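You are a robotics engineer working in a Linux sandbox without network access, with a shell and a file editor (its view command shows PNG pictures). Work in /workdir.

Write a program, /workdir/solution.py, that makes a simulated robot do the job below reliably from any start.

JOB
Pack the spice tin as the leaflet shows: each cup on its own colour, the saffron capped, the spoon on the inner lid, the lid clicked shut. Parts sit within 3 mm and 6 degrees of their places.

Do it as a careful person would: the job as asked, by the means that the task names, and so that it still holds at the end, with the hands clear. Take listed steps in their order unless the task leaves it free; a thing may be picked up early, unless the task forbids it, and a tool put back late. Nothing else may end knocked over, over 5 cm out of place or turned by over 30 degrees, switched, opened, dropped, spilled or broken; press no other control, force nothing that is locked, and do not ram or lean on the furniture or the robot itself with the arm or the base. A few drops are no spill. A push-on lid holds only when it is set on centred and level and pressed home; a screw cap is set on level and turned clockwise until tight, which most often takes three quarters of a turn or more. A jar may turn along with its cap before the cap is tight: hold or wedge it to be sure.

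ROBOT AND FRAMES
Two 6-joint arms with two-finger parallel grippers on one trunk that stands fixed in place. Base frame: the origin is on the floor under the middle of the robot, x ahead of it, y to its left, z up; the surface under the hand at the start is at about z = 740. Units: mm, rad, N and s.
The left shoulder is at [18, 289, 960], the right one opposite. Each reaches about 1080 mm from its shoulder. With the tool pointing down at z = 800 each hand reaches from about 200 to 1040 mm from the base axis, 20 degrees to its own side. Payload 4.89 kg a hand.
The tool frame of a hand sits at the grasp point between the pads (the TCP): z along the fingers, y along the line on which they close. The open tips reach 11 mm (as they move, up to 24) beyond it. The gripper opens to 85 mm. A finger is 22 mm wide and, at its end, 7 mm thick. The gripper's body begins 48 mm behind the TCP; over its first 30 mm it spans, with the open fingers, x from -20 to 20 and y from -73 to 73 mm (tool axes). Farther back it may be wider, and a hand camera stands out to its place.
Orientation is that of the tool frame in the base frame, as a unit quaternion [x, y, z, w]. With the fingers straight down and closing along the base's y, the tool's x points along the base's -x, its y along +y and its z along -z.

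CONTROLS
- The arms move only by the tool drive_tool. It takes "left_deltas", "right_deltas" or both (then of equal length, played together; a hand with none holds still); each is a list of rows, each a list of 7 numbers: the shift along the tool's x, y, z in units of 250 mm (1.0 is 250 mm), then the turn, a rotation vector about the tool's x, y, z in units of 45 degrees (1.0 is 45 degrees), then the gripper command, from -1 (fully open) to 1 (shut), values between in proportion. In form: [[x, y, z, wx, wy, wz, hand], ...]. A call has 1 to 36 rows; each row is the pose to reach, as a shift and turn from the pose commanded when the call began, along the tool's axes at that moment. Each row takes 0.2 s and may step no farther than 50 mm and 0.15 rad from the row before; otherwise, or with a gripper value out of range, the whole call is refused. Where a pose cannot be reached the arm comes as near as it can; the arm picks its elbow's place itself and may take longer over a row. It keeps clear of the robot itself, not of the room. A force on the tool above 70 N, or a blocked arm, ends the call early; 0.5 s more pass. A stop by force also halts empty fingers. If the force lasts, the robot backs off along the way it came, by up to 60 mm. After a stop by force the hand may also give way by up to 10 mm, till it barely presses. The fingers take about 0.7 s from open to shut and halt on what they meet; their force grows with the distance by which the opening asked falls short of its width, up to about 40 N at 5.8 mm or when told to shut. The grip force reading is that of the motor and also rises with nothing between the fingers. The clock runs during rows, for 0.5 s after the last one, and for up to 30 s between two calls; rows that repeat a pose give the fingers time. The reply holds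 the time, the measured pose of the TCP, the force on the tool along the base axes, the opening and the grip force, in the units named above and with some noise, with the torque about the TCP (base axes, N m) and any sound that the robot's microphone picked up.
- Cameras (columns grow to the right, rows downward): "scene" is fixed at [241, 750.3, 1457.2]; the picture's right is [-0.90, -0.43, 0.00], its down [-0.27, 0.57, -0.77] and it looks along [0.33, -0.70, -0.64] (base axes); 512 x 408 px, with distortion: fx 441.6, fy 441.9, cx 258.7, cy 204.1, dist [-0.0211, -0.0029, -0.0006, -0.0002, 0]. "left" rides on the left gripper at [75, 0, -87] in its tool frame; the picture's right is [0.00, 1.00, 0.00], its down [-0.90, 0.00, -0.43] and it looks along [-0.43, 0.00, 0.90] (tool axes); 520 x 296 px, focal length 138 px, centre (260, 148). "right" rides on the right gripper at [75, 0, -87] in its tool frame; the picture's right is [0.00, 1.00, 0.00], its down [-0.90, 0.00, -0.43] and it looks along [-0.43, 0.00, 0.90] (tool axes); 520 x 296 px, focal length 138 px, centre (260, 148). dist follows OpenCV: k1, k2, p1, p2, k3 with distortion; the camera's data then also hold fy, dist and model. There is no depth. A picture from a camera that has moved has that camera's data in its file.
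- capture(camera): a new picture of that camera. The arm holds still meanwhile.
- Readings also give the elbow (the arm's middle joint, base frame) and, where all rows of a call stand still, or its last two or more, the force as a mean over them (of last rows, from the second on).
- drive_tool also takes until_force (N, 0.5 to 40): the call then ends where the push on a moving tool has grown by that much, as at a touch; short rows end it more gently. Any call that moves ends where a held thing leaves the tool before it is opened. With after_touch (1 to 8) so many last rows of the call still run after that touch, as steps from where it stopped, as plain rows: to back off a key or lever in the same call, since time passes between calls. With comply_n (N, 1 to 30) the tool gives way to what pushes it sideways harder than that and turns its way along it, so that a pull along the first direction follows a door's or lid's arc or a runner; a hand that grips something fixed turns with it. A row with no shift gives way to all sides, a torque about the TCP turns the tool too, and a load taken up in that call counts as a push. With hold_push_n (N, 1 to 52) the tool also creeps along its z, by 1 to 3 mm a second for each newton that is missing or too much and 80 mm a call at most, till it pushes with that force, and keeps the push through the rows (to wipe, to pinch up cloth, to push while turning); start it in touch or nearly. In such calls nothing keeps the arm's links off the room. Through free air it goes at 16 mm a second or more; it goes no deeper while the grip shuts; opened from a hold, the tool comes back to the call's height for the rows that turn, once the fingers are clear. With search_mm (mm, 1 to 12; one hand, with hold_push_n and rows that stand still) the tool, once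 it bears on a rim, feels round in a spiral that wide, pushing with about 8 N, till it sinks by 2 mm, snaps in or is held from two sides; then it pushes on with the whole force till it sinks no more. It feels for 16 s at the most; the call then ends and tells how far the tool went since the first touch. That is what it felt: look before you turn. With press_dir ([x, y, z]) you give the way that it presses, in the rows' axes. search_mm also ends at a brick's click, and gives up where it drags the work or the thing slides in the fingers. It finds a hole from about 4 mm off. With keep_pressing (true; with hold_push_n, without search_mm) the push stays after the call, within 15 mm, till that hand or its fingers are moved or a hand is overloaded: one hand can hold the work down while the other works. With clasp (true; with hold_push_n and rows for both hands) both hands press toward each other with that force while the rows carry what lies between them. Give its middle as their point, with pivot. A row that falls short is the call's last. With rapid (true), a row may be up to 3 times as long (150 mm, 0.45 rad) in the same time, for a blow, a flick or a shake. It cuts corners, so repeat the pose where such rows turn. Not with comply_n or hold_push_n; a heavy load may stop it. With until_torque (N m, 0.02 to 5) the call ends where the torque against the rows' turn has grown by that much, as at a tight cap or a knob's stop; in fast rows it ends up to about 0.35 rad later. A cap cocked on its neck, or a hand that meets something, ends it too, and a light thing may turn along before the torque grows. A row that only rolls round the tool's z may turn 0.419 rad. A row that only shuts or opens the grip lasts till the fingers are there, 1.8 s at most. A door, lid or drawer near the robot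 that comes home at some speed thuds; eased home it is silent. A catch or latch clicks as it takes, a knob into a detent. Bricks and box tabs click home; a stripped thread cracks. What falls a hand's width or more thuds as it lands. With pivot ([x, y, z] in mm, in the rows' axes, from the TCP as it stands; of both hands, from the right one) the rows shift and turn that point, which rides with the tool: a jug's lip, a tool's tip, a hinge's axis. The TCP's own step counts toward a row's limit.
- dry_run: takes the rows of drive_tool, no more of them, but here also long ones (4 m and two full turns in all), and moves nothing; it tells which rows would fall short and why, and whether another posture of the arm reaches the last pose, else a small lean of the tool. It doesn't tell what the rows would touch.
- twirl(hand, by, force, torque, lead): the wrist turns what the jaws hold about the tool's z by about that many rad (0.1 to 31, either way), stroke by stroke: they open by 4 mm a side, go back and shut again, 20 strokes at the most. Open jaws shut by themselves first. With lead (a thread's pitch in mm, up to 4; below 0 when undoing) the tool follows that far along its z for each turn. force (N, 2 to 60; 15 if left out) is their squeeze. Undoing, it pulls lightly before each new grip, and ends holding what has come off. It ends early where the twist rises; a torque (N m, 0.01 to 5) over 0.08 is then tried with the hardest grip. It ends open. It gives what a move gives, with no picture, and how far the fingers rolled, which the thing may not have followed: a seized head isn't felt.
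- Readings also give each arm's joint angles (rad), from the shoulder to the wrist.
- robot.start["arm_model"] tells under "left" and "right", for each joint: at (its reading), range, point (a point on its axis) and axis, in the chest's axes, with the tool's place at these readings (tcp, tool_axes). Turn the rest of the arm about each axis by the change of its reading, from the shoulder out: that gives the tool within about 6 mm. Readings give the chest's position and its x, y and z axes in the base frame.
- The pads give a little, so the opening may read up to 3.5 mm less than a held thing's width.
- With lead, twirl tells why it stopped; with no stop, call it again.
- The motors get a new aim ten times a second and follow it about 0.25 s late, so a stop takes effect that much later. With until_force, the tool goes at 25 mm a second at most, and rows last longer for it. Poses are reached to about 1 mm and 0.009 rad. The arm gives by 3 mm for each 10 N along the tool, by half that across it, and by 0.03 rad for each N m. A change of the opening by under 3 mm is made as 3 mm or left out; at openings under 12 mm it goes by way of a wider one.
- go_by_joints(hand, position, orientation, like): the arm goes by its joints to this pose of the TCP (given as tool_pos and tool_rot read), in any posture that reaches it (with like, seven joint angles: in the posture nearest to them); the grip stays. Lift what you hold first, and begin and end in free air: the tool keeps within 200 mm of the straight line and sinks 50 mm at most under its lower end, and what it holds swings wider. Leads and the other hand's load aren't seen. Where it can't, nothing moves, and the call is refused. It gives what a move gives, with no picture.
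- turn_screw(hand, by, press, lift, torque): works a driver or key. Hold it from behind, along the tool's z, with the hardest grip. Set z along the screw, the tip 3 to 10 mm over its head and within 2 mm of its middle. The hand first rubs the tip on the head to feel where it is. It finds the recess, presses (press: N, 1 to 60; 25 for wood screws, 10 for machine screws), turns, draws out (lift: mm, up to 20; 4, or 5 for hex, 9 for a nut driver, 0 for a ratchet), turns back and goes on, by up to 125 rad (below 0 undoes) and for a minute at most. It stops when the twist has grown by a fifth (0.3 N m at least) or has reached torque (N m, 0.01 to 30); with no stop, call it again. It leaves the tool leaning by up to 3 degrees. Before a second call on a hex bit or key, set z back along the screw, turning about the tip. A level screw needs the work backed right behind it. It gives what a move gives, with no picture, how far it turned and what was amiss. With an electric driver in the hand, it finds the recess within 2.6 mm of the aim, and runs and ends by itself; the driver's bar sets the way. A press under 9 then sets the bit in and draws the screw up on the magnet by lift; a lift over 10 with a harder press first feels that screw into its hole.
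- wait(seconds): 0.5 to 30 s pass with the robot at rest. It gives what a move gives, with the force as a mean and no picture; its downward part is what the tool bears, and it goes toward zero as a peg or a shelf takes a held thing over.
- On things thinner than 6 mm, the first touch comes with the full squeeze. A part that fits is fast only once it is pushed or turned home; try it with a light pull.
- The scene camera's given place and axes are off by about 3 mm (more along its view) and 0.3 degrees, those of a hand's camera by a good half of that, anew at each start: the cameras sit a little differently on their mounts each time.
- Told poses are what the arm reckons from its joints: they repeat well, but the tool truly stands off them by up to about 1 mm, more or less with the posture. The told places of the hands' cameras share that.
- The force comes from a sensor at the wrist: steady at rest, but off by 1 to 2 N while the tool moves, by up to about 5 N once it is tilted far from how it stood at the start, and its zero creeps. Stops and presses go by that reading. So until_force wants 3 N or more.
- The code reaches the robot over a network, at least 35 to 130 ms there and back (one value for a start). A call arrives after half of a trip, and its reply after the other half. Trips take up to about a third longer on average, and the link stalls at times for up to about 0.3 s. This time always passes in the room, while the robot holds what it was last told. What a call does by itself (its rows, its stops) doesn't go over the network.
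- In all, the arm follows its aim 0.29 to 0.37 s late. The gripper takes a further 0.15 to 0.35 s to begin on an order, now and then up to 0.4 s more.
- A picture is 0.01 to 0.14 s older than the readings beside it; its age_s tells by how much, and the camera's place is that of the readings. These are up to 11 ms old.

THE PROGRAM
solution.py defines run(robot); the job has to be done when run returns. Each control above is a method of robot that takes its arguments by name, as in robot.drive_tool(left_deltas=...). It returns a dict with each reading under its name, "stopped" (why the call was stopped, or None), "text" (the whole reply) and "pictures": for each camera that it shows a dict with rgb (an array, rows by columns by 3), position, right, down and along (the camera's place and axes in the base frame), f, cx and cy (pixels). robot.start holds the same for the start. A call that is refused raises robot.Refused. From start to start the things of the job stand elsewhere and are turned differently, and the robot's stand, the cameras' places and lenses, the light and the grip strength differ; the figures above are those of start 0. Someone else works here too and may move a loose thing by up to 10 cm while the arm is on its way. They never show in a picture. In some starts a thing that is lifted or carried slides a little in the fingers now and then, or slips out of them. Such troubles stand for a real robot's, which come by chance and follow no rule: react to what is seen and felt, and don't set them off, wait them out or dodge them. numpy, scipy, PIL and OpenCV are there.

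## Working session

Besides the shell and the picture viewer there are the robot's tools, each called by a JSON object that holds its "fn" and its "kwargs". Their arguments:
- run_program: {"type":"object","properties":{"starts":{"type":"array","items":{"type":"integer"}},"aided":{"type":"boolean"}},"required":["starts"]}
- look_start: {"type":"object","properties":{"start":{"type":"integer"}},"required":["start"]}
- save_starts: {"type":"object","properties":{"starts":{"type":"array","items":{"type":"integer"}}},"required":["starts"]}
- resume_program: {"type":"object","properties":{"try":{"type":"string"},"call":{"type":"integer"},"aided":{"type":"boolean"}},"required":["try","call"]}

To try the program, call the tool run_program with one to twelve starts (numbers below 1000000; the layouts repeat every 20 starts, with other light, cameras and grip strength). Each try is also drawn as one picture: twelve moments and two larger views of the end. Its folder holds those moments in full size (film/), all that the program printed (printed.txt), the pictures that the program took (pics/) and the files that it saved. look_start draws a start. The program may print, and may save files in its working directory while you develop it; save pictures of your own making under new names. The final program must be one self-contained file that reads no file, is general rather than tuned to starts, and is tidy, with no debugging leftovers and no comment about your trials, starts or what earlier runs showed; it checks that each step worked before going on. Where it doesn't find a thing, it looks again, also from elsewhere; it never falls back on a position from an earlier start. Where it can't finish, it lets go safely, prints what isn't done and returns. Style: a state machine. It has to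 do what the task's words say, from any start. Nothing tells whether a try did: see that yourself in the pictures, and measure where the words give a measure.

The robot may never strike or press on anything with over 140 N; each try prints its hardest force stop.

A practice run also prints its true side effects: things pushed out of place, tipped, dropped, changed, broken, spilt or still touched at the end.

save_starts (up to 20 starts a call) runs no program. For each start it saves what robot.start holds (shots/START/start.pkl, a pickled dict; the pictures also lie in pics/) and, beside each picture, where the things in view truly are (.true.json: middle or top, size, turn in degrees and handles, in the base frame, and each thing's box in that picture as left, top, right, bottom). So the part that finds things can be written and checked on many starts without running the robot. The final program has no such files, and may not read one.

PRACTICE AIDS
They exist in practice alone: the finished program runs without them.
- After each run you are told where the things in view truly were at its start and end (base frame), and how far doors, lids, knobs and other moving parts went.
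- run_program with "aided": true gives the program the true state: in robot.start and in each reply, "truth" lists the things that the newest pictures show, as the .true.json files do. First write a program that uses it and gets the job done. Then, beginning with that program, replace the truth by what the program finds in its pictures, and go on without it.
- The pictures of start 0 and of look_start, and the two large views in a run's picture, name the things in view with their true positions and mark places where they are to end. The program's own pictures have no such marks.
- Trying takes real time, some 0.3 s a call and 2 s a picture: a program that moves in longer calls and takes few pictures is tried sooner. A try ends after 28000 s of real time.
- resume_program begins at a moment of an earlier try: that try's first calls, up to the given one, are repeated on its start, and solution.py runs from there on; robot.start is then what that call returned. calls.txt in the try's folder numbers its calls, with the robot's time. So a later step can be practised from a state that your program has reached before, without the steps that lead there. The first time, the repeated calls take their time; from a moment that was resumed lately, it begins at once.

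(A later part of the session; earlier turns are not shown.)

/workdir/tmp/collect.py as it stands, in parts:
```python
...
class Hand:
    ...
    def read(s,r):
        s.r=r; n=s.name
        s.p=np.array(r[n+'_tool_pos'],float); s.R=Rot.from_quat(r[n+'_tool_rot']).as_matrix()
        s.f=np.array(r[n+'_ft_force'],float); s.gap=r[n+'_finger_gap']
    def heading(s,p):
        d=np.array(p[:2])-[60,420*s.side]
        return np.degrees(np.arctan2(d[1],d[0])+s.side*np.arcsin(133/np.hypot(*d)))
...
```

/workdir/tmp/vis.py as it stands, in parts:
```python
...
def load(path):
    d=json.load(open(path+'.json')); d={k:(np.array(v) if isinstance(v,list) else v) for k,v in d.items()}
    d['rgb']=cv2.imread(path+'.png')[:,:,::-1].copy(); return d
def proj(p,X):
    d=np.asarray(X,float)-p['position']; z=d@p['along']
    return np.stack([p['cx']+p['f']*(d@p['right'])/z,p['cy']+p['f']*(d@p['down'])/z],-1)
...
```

{"fn": "run_program", "kwargs": {"starts": [1,3,8,9,14,16,17,18,19,22,25,32], "aided": true}}

```text
start 1: the program ran to its end; ended at 170 s after 104 calls; force stops 0; side effects: none; picture: runs/006_start1/film.png
truly, at the start (base frame, mm): turmeric cup middle [529.0, -397.0, 770.0], turned 140.0 degrees; ginger cup middle [537.0, 155.0, 770.0], turned -27.0 degrees; pepper cup middle [590.0, -156.0, 770.0], turned -134.0 degrees; cardamom cup middle [574.0, 396.0, 770.0], turned -176.0 degrees; cinnamon cup middle [534.0, -279.0, 770.0], turned 171.0 degrees; sugar cup middle [629.0, 161.0, 770.0], turned -7.0 degrees; saffron cup middle [482.0, 378.0, 766.0], turned 24.0 degrees; flat inner lid middle [747.0, -345.0, 758.0], turned 163.0 degrees; spice spoon middle [519.0, -3.0, 760.0], turned 104.0 degrees; small cup lid middle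 [820.0, -110.0, 756.0], turned 90.0 degrees; spice tin lid middle [782.0, 388.0, 778.0], turned 120.0 degrees; spice tin middle [690.0, 10.0, 779.0], turned -90.0 degrees; spice board middle [685.0, 10.0, 745.0], turned -90.0 degrees
truly, at the end (base frame, mm): turmeric cup middle [529.0, -397.0, 770.0], turned 140.0 degrees; ginger cup middle [537.0, 155.0, 770.0], turned -27.0 degrees; pepper cup middle [590.0, -156.0, 770.0], turned -134.0 degrees; cardamom cup middle [574.0, 396.0, 770.0], turned -176.0 degrees; cinnamon cup middle [534.0, -279.0, 770.0], turned 171.0 degrees; sugar cup middle [629.0, 161.0, 770.0], turned -7.0 degrees; saffron cup middle [482.0, 378.0, 766.0], turned 24.0 degrees; flat inner lid middle [747.0, -345.0, 758.0], turned 163.0 degrees; spice spoon middle [519.0, -3.0, 760.0], turned 104.0 degrees; small cup lid middle [820.0, -110.0, 756.0], turned 90.0 degrees; spice tin lid middle [782.0, 388.0, 778.0], turned 120.0 degrees

start 3: the program ran to its end; ended at 183 s after 105 calls; force stops 0; side effects: none; picture: runs/006_start3/film.png
truly, at the start (base frame, mm): turmeric cup middle [481.0, -168.0, 765.0], turned -8.0 degrees; ginger cup middle [534.0, 87.0, 770.0], turned 1.0 degrees; pepper cup middle [560.0, -205.0, 770.0], turned -92.0 degrees; cardamom cup middle [543.0, 322.0, 770.0], turned -123.0 degrees; cinnamon cup middle [486.0, -325.0, 766.0], turned -71.0 degrees; sugar cup middle [820.0, 80.0, 770.0], turned -83.0 degrees; saffron cup middle [513.0, 178.0, 770.0], turned 40.0 degrees; flat inner lid middle [714.0, -323.0, 758.0], turned -170.0 degrees; spice spoon middle [689.0, 127.0, 760.0], turned -161.0 degrees; small cup lid middle [820.0, -160.0, 756.0], turned 90.0 degrees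; spice tin lid middle [770.0, 340.0, 779.0], turned -40.0 degrees; spice tin middle [690.0, -40.0, 779.0], turned -90.0 degrees; spice board middle [685.0, -40.0, 745.0], turned -90.0 degrees
truly, at the end (base frame, mm): turmeric cup middle [481.0, -168.0, 765.0], turned -8.0 degrees; ginger cup middle [534.0, 87.0, 770.0], turned 1.0 degrees; pepper cup middle [540.0, -257.0, 770.0], turned -90.0 degrees; cardamom cup middle [543.0, 322.0, 770.0], turned -123.0 degrees; cinnamon cup middle [486.0, -325.0, 766.0], turned -71.0 degrees; sugar cup middle [820.0, 80.0, 770.0], turned -83.0 degrees; saffron cup middle [513.0, 178.0, 770.0], turned 40.0 degrees; flat inner lid middle [714.0, -323.0, 758.0], turned -170.0 degrees; spice spoon middle [689.0, 127.0, 760.0], turned -161.0 degrees; spice tin lid middle [770.0, 340.0, 779.0], turned -40.0 degrees
MOVED pepper cup [560.0, -205.0, 770.0] [540.0, -257.0, 770.0] at turmeric cup [ 481.5 -166.3  838.2]

start 8: the program ran to its end; ended at 183 s after 106 calls; force stops 0; side effects: none; picture: runs/006_start8/film.png
truly, at the start (base frame, mm): turmeric cup middle [440.0, -339.0, 767.0], turned 82.0 degrees; ginger cup middle [471.0, 103.0, 770.0], turned 66.0 degrees; pepper cup middle [458.0, -256.0, 770.0], turned -1.0 degrees; cardamom cup middle [451.0, 259.0, 770.0], turned 37.0 degrees; cinnamon cup middle [432.0, -481.0, 765.0], turned 17.0 degrees; sugar cup middle [770.0, 30.0, 770.0], turned -83.0 degrees; saffron cup middle [438.0, -91.0, 767.0], turned 56.0 degrees; flat inner lid middle [710.0, -425.0, 758.0], turned 69.0 degrees; spice spoon middle [453.0, 10.0, 760.0], turned 140.0 degrees; small cup lid middle [770.0, -210.0, 756.0], turned 90.0 degrees; spice tin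 lid middle [712.0, 214.0, 779.0], turned 166.0 degrees; spice tin middle [640.0, -90.0, 779.0], turned -90.0 degrees; spice board middle [635.0, -90.0, 745.0], turned -90.0 degrees
truly, at the end (base frame, mm): turmeric cup middle [440.0, -339.0, 767.0], turned 82.0 degrees; ginger cup middle [471.0, 103.0, 770.0], turned 66.0 degrees; pepper cup middle [458.0, -256.0, 770.0], turned -1.0 degrees; cardamom cup middle [451.0, 259.0, 770.0], turned 37.0 degrees; cinnamon cup middle [432.0, -481.0, 765.0], turned 17.0 degrees; sugar cup middle [770.0, 30.0, 770.0], turned -83.0 degrees; saffron cup middle [438.0, -91.0, 767.0], turned 56.0 degrees; flat inner lid middle [710.0, -425.0, 758.0], turned 69.0 degrees; spice spoon middle [453.0, 10.0, 760.0], turned 140.0 degrees; small cup lid middle [770.0, -210.0, 756.0], turned 90.0 degrees; spice tin lid middle [712.0, 214.0, 779.0], turned 166.0 degrees

start 9: the program ran to its end; ended at 168 s after 105 calls; force stops 0; side effects: none; picture: runs/006_start9/film.png
truly, at the start (base frame, mm): turmeric cup middle [372.0, -81.0, 770.0], turned -98.0 degrees; ginger cup middle [368.0, 279.0, 770.0], turned -129.0 degrees; pepper cup middle [354.0, 0.0, 770.0], turned -111.0 degrees; cardamom cup middle [369.0, 530.0, 768.0], turned -117.0 degrees; cinnamon cup middle [392.0, -253.0, 770.0], turned 32.0 degrees; sugar cup middle [670.0, 230.0, 770.0], turned -83.0 degrees; saffron cup middle [423.0, 441.0, 770.0], turned -15.0 degrees; flat inner lid middle [602.0, -241.0, 758.0], turned -149.0 degrees; spice spoon middle [399.0, 139.0, 760.0], turned -99.0 degrees; small cup lid middle [670.0, -10.0, 756.0], turned 90.0 degrees; spice tin lid middle [597.0, 438.0, 779.0], turned 73.0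 degrees; spice tin middle [540.0, 110.0, 779.0], turned -90.0 degrees; spice board middle [535.0, 110.0, 745.0], turned -90.0 degrees; spice tin leaflet middle [879.0, 192.0, 873.0], turned -87.0 degrees
truly, at the end (base frame, mm): turmeric cup middle [372.0, -81.0, 770.0], turned -98.0 degrees; ginger cup middle [368.0, 279.0, 770.0], turned -129.0 degrees; pepper cup middle [354.0, 0.0, 770.0], turned -111.0 degrees; cardamom cup middle [369.0, 530.0, 768.0], turned -117.0 degrees; cinnamon cup middle [392.0, -253.0, 770.0], turned 32.0 degrees; sugar cup middle [670.0, 230.0, 770.0], turned -83.0 degrees; saffron cup middle [423.0, 441.0, 770.0], turned -15.0 degrees; flat inner lid middle [602.0, -241.0, 758.0], turned -149.0 degrees; spice spoon middle [399.0, 139.0, 760.0], turned -99.0 degrees; small cup lid middle [670.0, -10.0, 756.0], turned 90.0 degrees; spice tin lid middle [597.0, 438.0, 779.0], turned 73.0 degrees; wiper cage middle [570.0, -700.0, 775.0], turned -90.0 degrees; juice cup middle [515.0, -830.0, 780.0], turned -90.0 degrees

start 14: the program ran to its end; ended at 175 s after 105 calls; force stops 0; side effects: none; picture: runs/006_start14/film.png
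truly, at the start (base frame, mm): turmeric cup middle [587.0, -183.0, 770.0], turned -9.0 degrees; ginger cup middle [593.0, 47.0, 770.0], turned 74.0 degrees; pepper cup middle [573.0, -351.0, 770.0], turned 67.0 degrees; cardamom cup middle [617.0, 307.0, 770.0], turned -47.0 degrees; cinnamon cup middle [686.0, -518.0, 766.0], turned -4.0 degrees; sugar cup middle [870.0, 30.0, 770.0], turned -83.0 degrees; saffron cup middle [731.0, 63.0, 770.0], turned 93.0 degrees; flat inner lid middle [795.0, -365.0, 758.0], turned -90.0 degrees; spice spoon middle [589.0, -256.0, 760.0], turned -16.0 degrees; small cup lid middle [870.0, -210.0, 756.0], turned 90.0 degrees; spice tin lid middle [774.0, 210.0, 779.0], turned -93.0 degrees; spice tin middle [740.0, -90.0, 779.0], turned -90.0 degrees; spice board middle [735.0, -90.0, 745.0], turned -90.0 degrees
truly, at the end (base frame, mm): turmeric cup middle [587.0, -183.0, 770.0], turned -9.0 degrees; ginger cup middle [593.0, 47.0, 770.0], turned 74.0 degrees; pepper cup middle [573.0, -351.0, 770.0], turned 67.0 degrees; cardamom cup middle [617.0, 307.0, 770.0], turned -47.0 degrees; cinnamon cup middle [686.0, -518.0, 766.0], turned -4.0 degrees; sugar cup middle [870.0, 30.0, 770.0], turned -83.0 degrees; saffron cup middle [731.0, 63.0, 770.0], turned 93.0 degrees; flat inner lid middle [795.0, -365.0, 758.0], turned -90.0 degrees; spice spoon middle [589.0, -256.0, 760.0], turned -16.0 degrees; small cup lid middle [870.0, -210.0, 756.0], turned 90.0 degrees; spice tin lid middle [795.0, 188.0, 779.0], turned -93.0 degrees
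MOVED spice tin lid [774.0, 210.0, 779.0] [795.0, 188.0, 779.0] at spice tin lid [770.8 205.6 852.6]

start 16: the program ran to its end; ended at 168 s after 106 calls; force stops 0; side effects: none; picture: runs/006_start16/film.png
truly, at the start (base frame, mm): turmeric cup middle [482.0, -133.0, 766.0], turned 175.0 degrees; ginger cup middle [525.0, 166.0, 770.0], turned -114.0 degrees; pepper cup middle [529.0, 63.0, 770.0], turned -73.0 degrees; cardamom cup middle [526.0, 446.0, 770.0], turned 148.0 degrees; cinnamon cup middle [548.0, -321.0, 770.0], turned 98.0 degrees; sugar cup middle [561.0, 247.0, 770.0], turned 64.0 degrees; saffron cup middle [641.0, 238.0, 770.0], turned 76.0 degrees; flat inner lid middle [704.0, -322.0, 758.0], turned -171.0 degrees; spice spoon middle [745.0, 259.0, 760.0], turned 126.0 degrees; small cup lid middle [820.0, -60.0, 756.0], turned 90.0 degrees; spice tin lid middle [754.0, 435.0, 779.0], turned -3.0 degrees; spice tin middle [690.0, 60.0, 779.0], turned -90.0 degrees; spice board middle [685.0, 60.0, 745.0], turned -90.0 degrees
truly, at the end (base frame, mm): turmeric cup middle [482.0, -133.0, 766.0], turned 175.0 degrees; ginger cup middle [525.0, 166.0, 770.0], turned -114.0 degrees; pepper cup middle [529.0, 63.0, 770.0], turned -73.0 degrees; cardamom cup middle [526.0, 446.0, 770.0], turned 148.0 degrees; cinnamon cup middle [548.0, -321.0, 770.0], turned 98.0 degrees; sugar cup middle [561.0, 247.0, 770.0], turned 64.0 degrees; saffron cup middle [641.0, 238.0, 770.0], turned 76.0 degrees; flat inner lid middle [704.0, -322.0, 758.0], turned -171.0 degrees; spice spoon middle [745.0, 259.0, 760.0], turned 126.0 degrees; small cup lid middle [820.0, -60.0, 756.0], turned 90.0 degrees; spice tin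 lid middle [754.0, 435.0, 779.0], turned -3.0 degrees

start 17: the program ran to its end; ended at 172 s after 105 calls; force stops 0; side effects: none; picture: runs/006_start17/film.png
truly, at the start (base frame, mm): turmeric cup middle [385.0, -139.0, 766.0], turned 107.0 degrees; ginger cup middle [465.0, 235.0, 770.0], turned -95.0 degrees; pepper cup middle [439.0, -39.0, 770.0], turned 83.0 degrees; cardamom cup middle [444.0, 351.0, 770.0], turned 97.0 degrees; cinnamon cup middle [451.0, -308.0, 770.0], turned -176.0 degrees; sugar cup middle [720.0, 180.0, 770.0], turned -83.0 degrees; saffron cup middle [431.0, 485.0, 766.0], turned 16.0 degrees; flat inner lid middle [627.0, -260.0, 758.0], turned -45.0 degrees; spice spoon middle [428.0, 158.0, 760.0], turned 84.0 degrees; small cup lid middle [720.0, -60.0, 756.0], turned 90.0 degrees; spice tin lid middle [662.0, 368.0, 779.0], turned 1.0 degrees; spice tin middle [590.0, 60.0, 779.0], turned -90.0 degrees; spice board middle [585.0, 60.0, 745.0], turned -90.0 degrees; spice tin leaflet middle [893.0, 33.0, 873.0], turned -90.0 degrees
truly, at the end (base frame, mm): turmeric cup middle [385.0, -139.0, 766.0], turned 107.0 degrees; ginger cup middle [465.0, 235.0, 770.0], turned -95.0 degrees; pepper cup middle [439.0, -39.0, 770.0], turned 83.0 degrees; cardamom cup middle [444.0, 351.0, 770.0], turned 97.0 degrees; cinnamon cup middle [451.0, -308.0, 770.0], turned -176.0 degrees; sugar cup middle [720.0, 180.0, 770.0], turned -83.0 degrees; saffron cup middle [431.0, 485.0, 766.0], turned 16.0 degrees; flat inner lid middle [627.0, -260.0, 758.0], turned -45.0 degrees; spice spoon middle [428.0, 158.0, 760.0], turned 84.0 degrees; small cup lid middle [720.0, -60.0, 756.0], turned 90.0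 degrees; spice tin lid middle [662.0, 368.0, 779.0], turned 1.0 degrees; wiper cage middle [620.0, -750.0, 775.0], turned -90.0 degrees

start 18: the program ran to its end; ended at 171 s after 106 calls; force stops 0; side effects: none; picture: runs/006_start18/film.png
truly, at the start (base frame, mm): turmeric cup middle [626.0, -301.0, 770.0], turned 4.0 degrees; ginger cup middle [484.0, 299.0, 766.0], turned 10.0 degrees; pepper cup middle [485.0, -410.0, 766.0], turned -105.0 degrees; cardamom cup middle [594.0, 138.0, 770.0], turned 6.0 degrees; cinnamon cup middle [545.0, -276.0, 770.0], turned 133.0 degrees; sugar cup middle [541.0, 13.0, 770.0], turned 100.0 degrees; saffron cup middle [577.0, 263.0, 770.0], turned 118.0 degrees; flat inner lid middle [785.0, -384.0, 758.0], turned 77.0 degrees; spice spoon middle [487.0, 119.0, 750.0], turned 85.0 degrees; small cup lid middle [820.0, -160.0, 756.0], turned 90.0 degrees; spice tin lid middle [738.0, 313.0, 779.0], turned -85.0 degrees; spice tin middle [690.0, -40.0, 779.0], turned -90.0 degrees; spice board middle [685.0, -40.0, 745.0], turned -90.0 degrees
truly, at the end (base frame, mm): turmeric cup middle [626.0, -301.0, 770.0], turned 4.0 degrees; ginger cup middle [484.0, 299.0, 766.0], turned 10.0 degrees; pepper cup middle [485.0, -410.0, 766.0], turned -105.0 degrees; cardamom cup middle [594.0, 138.0, 770.0], turned 6.0 degrees; cinnamon cup middle [545.0, -276.0, 770.0], turned 133.0 degrees; sugar cup middle [541.0, 13.0, 770.0], turned 100.0 degrees; saffron cup middle [577.0, 263.0, 770.0], turned 118.0 degrees; flat inner lid middle [785.0, -384.0, 758.0], turned 77.0 degrees; spice spoon middle [487.0, 119.0, 750.0], turned 85.0 degrees; small cup lid middle [828.0, -217.0, 756.0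], turned 88.0 degrees; spice tin lid middle [738.0, 313.0, 779.0], turned -85.0 degrees
MOVED small cup lid [820.0, -160.0, 756.0] [824.0, -192.0, 757.0] at small cup lid [ 820.8 -156.5  834.6]
MOVED small cup lid [824.0, -192.0, 757.0] [828.0, -217.0, 756.0] at small cup lid [ 819.7 -156.6  835.5]

start 19: the program ran to its end; ended at 172 s after 107 calls; force stops 0; side effects: none; picture: runs/006_start19/film.png
truly, at the start (base frame, mm): turmeric cup middle [390.0, -125.0, 770.0], turned 129.0 degrees; ginger cup middle [479.0, 181.0, 770.0], turned 51.0 degrees; pepper cup middle [354.0, 115.0, 770.0], turned -141.0 degrees; cardamom cup middle [353.0, 362.0, 770.0], turned -136.0 degrees; cinnamon cup middle [332.0, -208.0, 766.0], turned 125.0 degrees; sugar cup middle [670.0, 146.0, 770.0], turned 15.0 degrees; saffron cup middle [460.0, 300.0, 770.0], turned -2.0 degrees; flat inner lid middle [595.0, -315.0, 758.0], turned -90.0 degrees; spice spoon middle [381.0, 30.0, 760.0], turned 4.0 degrees; small cup lid middle [497.0, -456.0, 755.0], turned 78.0 degrees; spice tin lid middle [614.0, 337.0, 779.0], turned -88.0 degrees; spice tin middle [540.0, -40.0, 779.0], turned -90.0 degrees; spice board middle [535.0, -40.0, 745.0], turned -90.0 degrees; spice tin leaflet middle [849.0, -41.0, 873.0], turned -91.0 degrees
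truly, at the end (base frame, mm): turmeric cup middle [390.0, -125.0, 770.0], turned 129.0 degrees; ginger cup middle [479.0, 181.0, 770.0], turned 51.0 degrees; pepper cup middle [354.0, 115.0, 770.0], turned -141.0 degrees; cardamom cup middle [353.0, 362.0, 770.0], turned -136.0 degrees; cinnamon cup middle [332.0, -208.0, 766.0], turned 125.0 degrees; sugar cup middle [670.0, 146.0, 770.0], turned 15.0 degrees; saffron cup middle [460.0, 300.0, 770.0], turned -2.0 degrees; flat inner lid middle [595.0, -315.0, 758.0], turned -90.0 degrees; spice spoon middle [381.0, 30.0, 760.0], turned 4.0 degrees; small cup lid middle [497.0, -456.0, 755.0], turned 78.0 degrees; spice tin lid middle [614.0, 337.0, 779.0], turned -88.0 degrees

start 22: the program ran to its end; ended at 169 s after 106 calls; force stops 0; side effects: none; picture: runs/006_start22/film.png
truly, at the start (base frame, mm): turmeric cup middle [536.0, -174.0, 770.0], turned 104.0 degrees; ginger cup middle [530.0, 150.0, 770.0], turned -108.0 degrees; pepper cup middle [502.0, -74.0, 770.0], turned -26.0 degrees; cardamom cup middle [525.0, 410.0, 770.0], turned -171.0 degrees; cinnamon cup middle [541.0, -274.0, 770.0], turned -51.0 degrees; sugar cup middle [820.0, 180.0, 770.0], turned -83.0 degrees; saffron cup middle [526.0, 272.0, 770.0], turned -94.0 degrees; flat inner lid middle [748.0, -287.0, 758.0], turned -58.0 degrees; spice spoon middle [540.0, 10.0, 760.0], turned -171.0 degrees; small cup lid middle [820.0, -60.0, 756.0], turned 90.0 degrees; spice tin lid middle [777.0, 438.0, 779.0], turned 54.0 degrees; spice tin middle [690.0, 60.0, 779.0], turned -90.0 degrees; spice board middle [685.0, 60.0, 745.0], turned -90.0 degrees
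truly, at the end (base frame, mm): turmeric cup middle [536.0, -174.0, 770.0], turned 104.0 degrees; ginger cup middle [530.0, 150.0, 770.0], turned -108.0 degrees; pepper cup middle [502.0, -74.0, 770.0], turned -26.0 degrees; cardamom cup middle [525.0, 410.0, 770.0], turned -171.0 degrees; cinnamon cup middle [541.0, -274.0, 770.0], turned -51.0 degrees; sugar cup middle [820.0, 180.0, 770.0], turned -83.0 degrees; saffron cup middle [526.0, 272.0, 770.0], turned -94.0 degrees; flat inner lid middle [748.0, -287.0, 758.0], turned -58.0 degrees; spice spoon middle [540.0, 10.0, 760.0], turned -171.0 degrees; small cup lid middle [820.0, -60.0, 756.0], turned 90.0 degrees; spice tin lid middle [777.0, 438.0, 779.0], turned 54.0 degrees

start 25: the program ran to its end; ended at 180 s after 105 calls; force stops 0; side effects: none; picture: runs/006_start25/film.png
truly, at the start (base frame, mm): turmeric cup middle [571.0, -444.0, 770.0], turned 13.0 degrees; ginger cup middle [537.0, 100.0, 770.0], turned 144.0 degrees; pepper cup middle [483.0, -250.0, 766.0], turned -151.0 degrees; cardamom cup middle [510.0, 226.0, 770.0], turned -17.0 degrees; cinnamon cup middle [569.0, -305.0, 770.0], turned 100.0 degrees; sugar cup middle [544.0, 21.0, 770.0], turned -10.0 degrees; saffron cup middle [558.0, 385.0, 766.0], turned 53.0 degrees; flat inner lid middle [749.0, -331.0, 758.0], turned 81.0 degrees; spice spoon middle [526.0, -66.0, 760.0], turned -141.0 degrees; small cup lid middle [820.0, -160.0, 756.0], turned 90.0 degrees; spice tin lid middle [754.0, 273.0, 779.0], turned 76.0 degrees; spice tin middle [690.0, -40.0, 779.0], turned -90.0 degrees; spice board middle [685.0, -40.0, 745.0], turned -90.0 degrees
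truly, at the end (base frame, mm): turmeric cup middle [571.0, -444.0, 770.0], turned 13.0 degrees; ginger cup middle [537.0, 100.0, 770.0], turned 144.0 degrees; pepper cup middle [483.0, -250.0, 766.0], turned -151.0 degrees; cardamom cup middle [510.0, 226.0, 770.0], turned -17.0 degrees; cinnamon cup middle [569.0, -305.0, 770.0], turned 100.0 degrees; sugar cup middle [544.0, 21.0, 770.0], turned -10.0 degrees; saffron cup middle [558.0, 385.0, 766.0], turned 53.0 degrees; flat inner lid middle [749.0, -331.0, 758.0], turned 81.0 degrees; spice spoon middle [526.0, -66.0, 760.0], turned -141.0 degrees; spice tin lid middle [754.0, 273.0, 779.0], turned 76.0 degrees

start 32: the program ran to its end; ended at 167 s after 105 calls; force stops 0; side effects: none; picture: runs/006_start32/film.png
truly, at the start (base frame, mm): turmeric cup middle [433.0, -115.0, 766.0], turned 44.0 degrees; ginger cup middle [455.0, 205.0, 770.0], turned -163.0 degrees; pepper cup middle [433.0, -283.0, 766.0], turned -150.0 degrees; cardamom cup middle [474.0, 485.0, 770.0], turned 174.0 degrees; cinnamon cup middle [526.0, -236.0, 770.0], turned 81.0 degrees; sugar cup middle [770.0, 230.0, 770.0], turned -83.0 degrees; saffron cup middle [491.0, 333.0, 770.0], turned 39.0 degrees; flat inner lid middle [708.0, -250.0, 758.0], turned 26.0 degrees; spice spoon middle [505.0, -39.0, 760.0], turned 177.0 degrees; small cup lid middle [634.0, 263.0, 756.0], turned -72.0 degrees; spice tin lid middle [720.0, 450.0, 779.0], turned -87.0 degrees; spice tin middle [640.0, 110.0, 779.0], turned -90.0 degrees; spice board middle [635.0, 110.0, 745.0], turned -90.0 degrees; spice tin leaflet middle [975.0, 195.0, 873.0], turned -88.0 degrees
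truly, at the end (base frame, mm): turmeric cup middle [433.0, -115.0, 766.0], turned 44.0 degrees; ginger cup middle [455.0, 205.0, 770.0], turned -163.0 degrees; pepper cup middle [433.0, -283.0, 766.0], turned -150.0 degrees; cardamom cup middle [474.0, 485.0, 770.0], turned 174.0 degrees; cinnamon cup middle [526.0, -236.0, 770.0], turned 81.0 degrees; sugar cup middle [770.0, 230.0, 770.0], turned -83.0 degrees; saffron cup middle [491.0, 333.0, 770.0], turned 39.0 degrees; flat inner lid middle [708.0, -250.0, 758.0], turned 26.0 degrees; spice spoon middle [505.0, -39.0, 760.0], turned 177.0 degrees; small cup lid middle [634.0, 263.0, 756.0], turned -72.0 degrees; spice tin lid middle [720.0, 450.0, 779.0], turned -87.0 degrees; wiper cage middle [670.0, -700.0, 775.0], turned -90.0 degrees
```

```bash
cd /workdir; mkdir -p src; cat > src/p1_core.py <<'E'
# ------------------------------------------------------------------ geometry helpers

UP = np.array([0.0, 0.0, 1.0])
FINGERS_DOWN = np.diag([-1.0, 1.0, -1.0])
# The hand camera's place and its right, down and along axes (as columns) in the tool frame.
CAMERA_AT = np.array([75.0, 0.0, -87.0])
CAMERA_AXES = np.array([[0.0, -0.903, -0.43], [1.0, 0.0, 0.0], [0.0, -0.43, 0.903]])


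def turn(rotvec):
    return Rotation.from_rotvec(np.asarray(rotvec, float)).as_matrix()


def about_z(degrees):
    return turn(UP * np.radians(degrees))


def toward(degrees):
    """Level unit vector at this heading."""
    a = np.radians(degrees)
    return np.array([np.cos(a), np.sin(a), 0.0])


def heading_of(v):
    return np.degrees(np.arctan2(v[1], v[0]))


def wrap(degrees, period=360.0):
    return (degrees + period / 2) % period - period / 2


def lean_of(axis):
    """The level rotation vector that takes the vertical to this axis."""
    side = np.cross(UP, axis)
    size = np.linalg.norm(side)
    return side / size * np.arctan2(size, axis[2]) if size > 1e-9 else np.zeros(3)


def at_height(p, z):
    return np.array([p[0], p[1], z], float)


def apart(a, b):
    """Level distance."""
    return np.hypot(a[0] - b[0], a[1] - b[1])


def tip_reach(gap):
    """How far the fingertips stand out beyond the TCP at this opening."""
    return float(np.interp(gap, [0, 20, 30, 40, 48, 54, 60, 70, 85],
                           [24.0, 24.2, 23.8, 22.5, 21.3, 20.2, 18.7, 16.3, 11.0]))


def circle(radius, height=0.0, count=48, centre=(0.0, 0.0)):
    """Points and tangents (count x 2 x 3) of a level circle."""
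    a = (np.arange(count) + 0.5) * 2 * np.pi / count
    c, s = np.cos(a), np.sin(a)
    points = np.stack([centre[0] + radius * c, centre[1] + radius * s, height + 0 * a], 1)
    return np.stack([points, np.stack([-s, c, 0 * a], 1)], 1)


def line(a, b, count):
    """Points and tangents of a straight edge."""
    a, b = np.asarray(a, float), np.asarray(b, float)
    points = a + np.linspace(0, 1, count)[:, None] * (b - a)
    return np.stack([points, np.broadcast_to((b - a) / np.linalg.norm(b - a), points.shape)], 1)


def placed(curves, position, axes):
    out = curves @ axes.T
    out[:, 0] += position
    return out


# ------------------------------------------------------------------ pictures

class View:
    """One picture of a hand camera, ready for edge and colour measurements."""

    def __init__(self, picture, gap, mount=None):
        self.f = float(picture["f"])
        self.middle = np.array([picture["cx"], picture["cy"]], float) - 0.5
        self.told_at = np.array(picture["position"], float)
        self.told_axes = Rotation.from_matrix(
            np.array([picture["right"], picture["down"], picture["along"]], float).T).as_matrix()
        self.tool_axes = self.told_axes @ Rotation.from_matrix(CAMERA_AXES).as_matrix().T
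        self.tool_at = self.told_at - self.tool_axes @ CAMERA_AT
        self.remount(np.zeros(6) if mount is None else mount)
        self.rgb = np.asarray(picture["rgb"], np.float32)
        self.clear = self._clear_of_gripper(gap)
        self.smooth = cv2.GaussianBlur(self.rgb, (0, 0), 0.6)
        soft = cv2.GaussianBlur(self.rgb, (0, 0), 0.8)
        gx = cv2.Scharr(soft, cv2.CV_32F, 1, 0) / 32
        gy = cv2.Scharr(soft, cv2.CV_32F, 0, 1) / 32
        power = (gx * gx + gy * gy).sum(2)
        self.faint = 3.0 * float(np.sqrt(np.median(power[self.clear > 0]))) + 1.0
        # Edge directions as doubled angles, so that dark-to-light and light-to-dark count alike.
        flow = np.dstack([(gx * gx - gy * gy).sum(2), (2 * gx * gy).sum(2)])
        flow = cv2.GaussianBlur(flow, (0, 0), 0.9)
        flow /= (cv2.GaussianBlur(power, (0, 0), 0.9) + self.faint ** 2)[..., None]
        self.flow = np.dstack([flow * self.clear[..., None], self.clear])

    def remount(self, mount):
        """Corrects the told camera place by a shift and a turn in the camera's own axes."""
        self.at = self.told_at + self.told_axes @ mount[:3]
        self.axes = self.told_axes @ turn(mount[3:])

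    def _clear_of_gripper(self, gap):
        inner, tip = gap / 2, tip_reach(gap)
        pad = [(11.5, y, z) for y in (inner - 0.5, inner + 8.5) for z in (tip + 0.5, tip - 40)]
        knuckle = [(15, y, z) for y in (inner, inner + 17) for z in (tip - 36, tip - 50)]
        links = knuckle + [(20, inner * 0.8 + 2, tip - 47), (20, 1, -72), (20, 70, -80),
                           (15, inner * 0.6 + 48, -45)]
        body = [(30, y, z) for y in (-45, 45) for z in (-63, -90)]
        clear = np.ones(self.rgb.shape[:2], np.uint8)
        for solid in (pad, links, body):
            corners = np.array(solid + [(-x, y, z) for x, y, z in solid], float)
            for side in (1, -1):
                uv = self.pixels(self.tool_at + (corners * [1, side, 1]) @ self.tool_axes.T)
                cv2.fillConvexPoly(clear, cv2.convexHull(np.round(uv).astype(np.int32)), 0)
        return cv2.erode(clear, np.ones((5, 5), np.uint8), borderValue=0).astype(np.float32)

    def pixels(self, points):
        q = (points - self.at) @ self.axes
        return self.middle + self.f * q[..., :2] / np.maximum(q[..., 2:], 1.0)

    def outline(self, curves):
        """Pixels and unit normals, in the picture, of points with tangents."""
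        uv = self.pixels(curves[..., 0, :])
        t = self.pixels(curves[..., 0, :] + 0.5 * curves[..., 1, :]) - uv
        t /= np.linalg.norm(t, axis=-1, keepdims=True) + 1e-9
        return uv, np.stack([t[..., 1], -t[..., 0]], -1)

    @staticmethod
    def sample(image, uv, how=cv2.INTER_LINEAR):
        grid = np.ascontiguousarray(uv, np.float32).reshape(-1, uv.shape[-2], 2)
        parts = [cv2.remap(image, grid[i:i + 30000], None, how) for i in range(0, len(grid), 30000)]
        return np.concatenate(parts).reshape(uv.shape[:-1] + image.shape[2:])

    def support(self, curves):
        """How well picture edges run along these curves (up to 1), and the share of them in view."""
        uv, n = self.outline(curves)
        s = self.sample(self.flow, uv)
        along = s[..., 0] * (n[..., 0] ** 2 - n[..., 1] ** 2) + s[..., 1] * 2 * n[..., 0] * n[..., 1]
        seen = s[..., 2].mean(-1)
        return along.mean(-1) / np.maximum(seen, 0.4), seen

    def colours(self, points):
        """The colours at those of the points that are in view."""
        uv = self.pixels(points)
        return self.sample(self.smooth, uv)[self.sample(self.clear, uv) > 0.99]

    def edge_offsets(self, uv, normal, width):
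        """For each outline point, the way along its normal to the nearby edge, and a weight."""
        t = np.linspace(-2.5, 2.5, 21) * width
        grid = uv[:, None] + normal[:, None] * t[:, None]
        slope = (self.sample(self.smooth, grid + 0.5 * normal[:, None], cv2.INTER_CUBIC)
                 - self.sample(self.smooth, grid - 0.5 * normal[:, None], cv2.INTER_CUBIC))
        power = (slope ** 2).sum(-1) * np.exp(-0.5 * (t / width) ** 2)
        total = power.sum(1) + 1e-6
        weight = total / (total + 10 * self.faint ** 2)
        clear = self.sample(self.clear, uv[:, None])[:, 0] > 0.99
        return (power @ t) / total, weight * clear


def fit_edges(views, curves_of, start, spread, widths=(2.5, 2.0, 1.5, 1.5, 1.2, 1.2, 1.2, 1.2), prior=None):
    """Fits the parameters of curves_of(parameters, view) to the edges in the views.

    spread says how far each parameter may be expected to lie from prior (or from start)."""
    x = np.array(start, float)
    prior = x.copy() if prior is None else np.asarray(prior, float)
    spread = np.asarray(spread, float)
    for width in widths:
        normal_matrix = np.eye(len(x))
        pull = (prior - x) / spread
        for view in views:
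            uv, normal = view.outline(curves_of(x, view))
            offset, weight = view.edge_offsets(uv, normal, width)
            weight = 2.0 * weight / (1 + (offset / width) ** 2)
            slopes = np.stack([
                ((view.pixels(curves_of(x + 0.01 * step, view)[:, 0]) - uv) * normal).sum(1) / 0.01
                for step in np.diag(spread)], 1)
            normal_matrix += slopes.T @ (slopes * weight[:, None])
            pull += slopes.T @ (weight * offset * 1.4)
        x += np.linalg.solve(normal_matrix, pull) * spread
    return x
E
cat > src/p0_head.py <<'E'
import cv2
import numpy as np
from scipy.optimize import linear_sum_assignment
from scipy.spatial.transform import Rotation

E
cat > tmp/data.py <<'E'
import pickle,glob,sys,os
def lib(*parts):
    ns={}
    for p in parts: exec(compile(open(f'/workdir/src/{p}.py').read(),p,'exec'),ns)
    return ns
def logs():
    for f in sorted(glob.glob('/workdir/runs/00[56]_*/log.pkl')):
        yield f.split('/')[-2].split('start')[1],pickle.load(open(f,'rb'))
E
python3 - <<'E'
import sys; sys.path.insert(0,'tmp')
from data import *; from vis import load
globals().update(lib('p0_head','p1_core'))
d='runs/004_start4/pics/'
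ims=[]
for n,g in [('000_left',85),('006_left',68),('013_left',48),('169_right',41),('200_left',29.5),('180_right',10)]:
    v=View(load(d+n),g)
    im=cv2.resize(v.rgb[100:,60:460,::-1].astype(np.uint8),None,fx=1.5,fy=1.5)
    im=(255*(im/255.)**0.6).astype(np.uint8)
    m=cv2.resize(v.clear[100:,60:460],None,fx=1.5,fy=1.5)>0.5
    cs,_=cv2.findContours(m.astype(np.uint8),cv2.RETR_LIST,cv2.CHAIN_APPROX_NONE); cv2.drawContours(im,cs,-1,(255,0,0),1)
    ims.append(im); print(v.faint)
cv2.imwrite('tmp/a.png',np.vstack([np.hstack(ims[:3]),np.hstack(ims[3:])]))
E
```

```text
9.690243482589722
11.613393068313599
8.158231496810913
5.6120734214782715
6.2467734813690186
8.026444911956787
```

View /workdir/tmp/a.png

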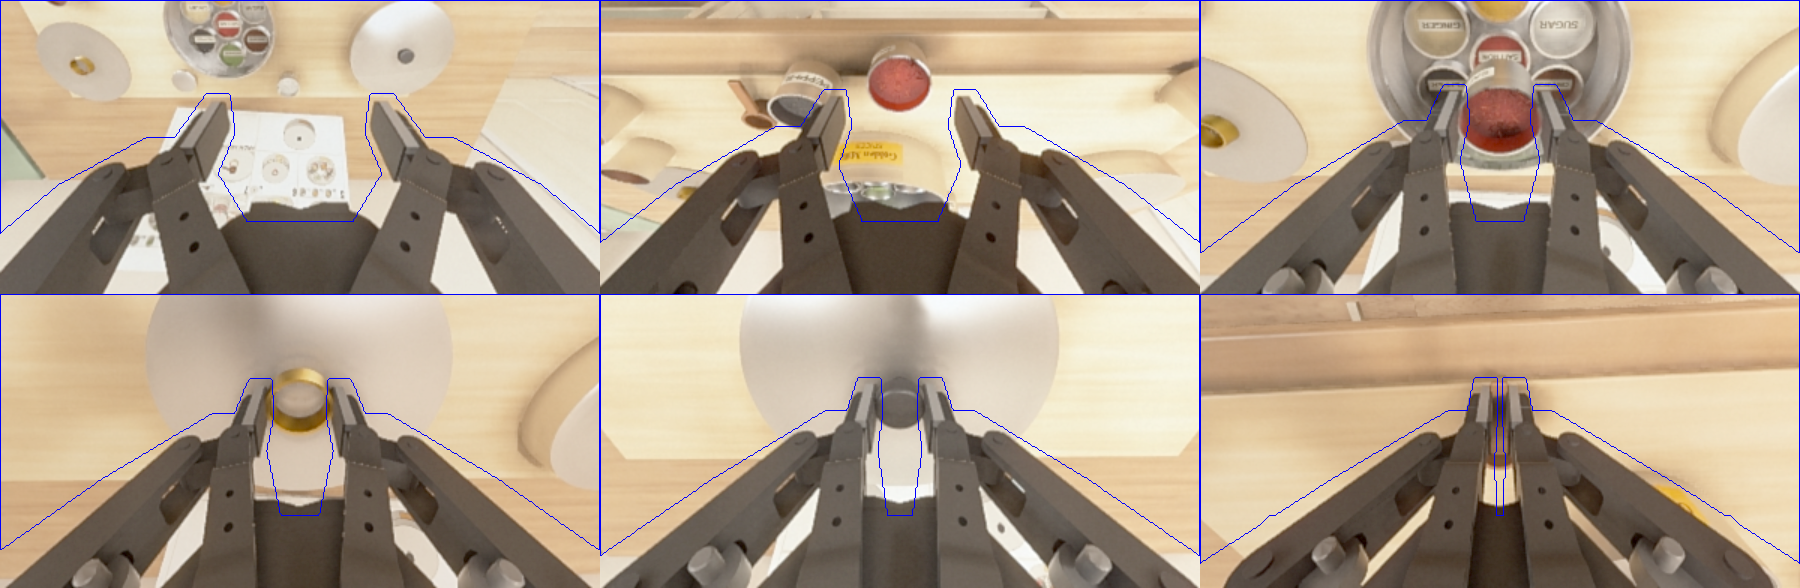

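```bash
cd /workdir; sed -i 's/for z in (-63, -90)\]/for z in (-51, -90)]/' src/p1_core.py; python3 - <<'E'
import sys; sys.path.insert(0,'tmp')
from data import *
globals().update(lib('p0_head','p1_core'))
rows=[]
for s,L in list(logs())[:14:5]:
    for l in [l for l in L if l['tag']=='spice tin'][1:8:3]:
        v=View(l['pic'],85); c=np.array(l['truth']['spice tin']['centre'])
        h=heading_of(v.at-c)
        a=np.radians(h+np.linspace(-130,130,900)); r=np.linspace(108,82,105)
        P=np.stack([c[0]+r[:,None]*np.cos(a),c[1]+r[:,None]*np.sin(a),808+0*r[:,None]*a],-1)
        im=v.sample(v.rgb,v.pixels(P),cv2.INTER_CUBIC).clip(0,255).astype(np.uint8)[:,:,::-1].copy()
        for rr in (100,95,90): im[int((108-rr)*4),::15]=(255,0,0)
        rows.append(im)
cv2.imwrite('tmp/a.png',np.hstack([np.vstack(rows[:4]),np.vstack(rows[4:8])]))
E
```

```text
(no output)
```

View /workdir/tmp/a.png

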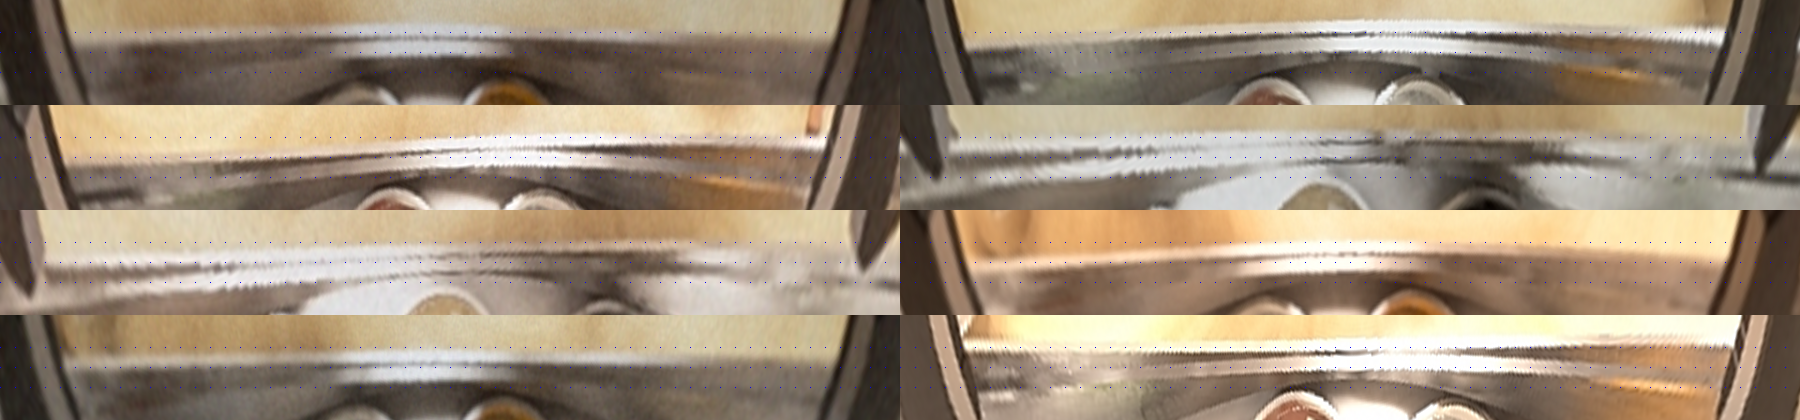

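```bash
cd /workdir; python3 - <<'E'
import sys; sys.path.insert(0,'tmp')
from data import *
globals().update(lib('p0_head','p1_core'))
A=[]
for s,L in logs():
    for l in [l for l in L if l['tag']=='spice tin'][1:8:4]:
        A.append((l['pic']['rgb'].mean(),s,l,[m for m in L if m['tag'] in('ginger cup','sugar cup','small cup lid','spice tin lid','flat inner lid') and m['hand']==l['hand']]))
A.sort(key=lambda a:a[0])
cols=[]
def yel(im):
    f=im.astype(np.float32); y=(f[...,0]*.3+f[...,1]*.7)-f[...,2]
    return np.repeat(np.clip(y*2+40,0,255)[...,None],3,2).astype(np.uint8)
for _,s,l,o in [A[i] for i in (0,6,14,-5,-3,-2,-1)]:
    im=l['pic']['rgb'][0:230,115:405]
    o=[cv2.resize(m['pic']['rgb'][105:191,217:303],(145,145),interpolation=cv2.INTER_CUBIC) for m in o if 'cup' in m['tag']][1::2][:2]
    while len(o)<2: o.append(np.zeros((145,145,3),np.uint8))
    o=np.hstack(o)
    cols.append(np.vstack([im[:,:,::-1],yel(im),o[:,:,::-1],yel(o)]))
cv2.imwrite('tmp/a.png',np.hstack(cols))
E
```

```text
(no output)
```

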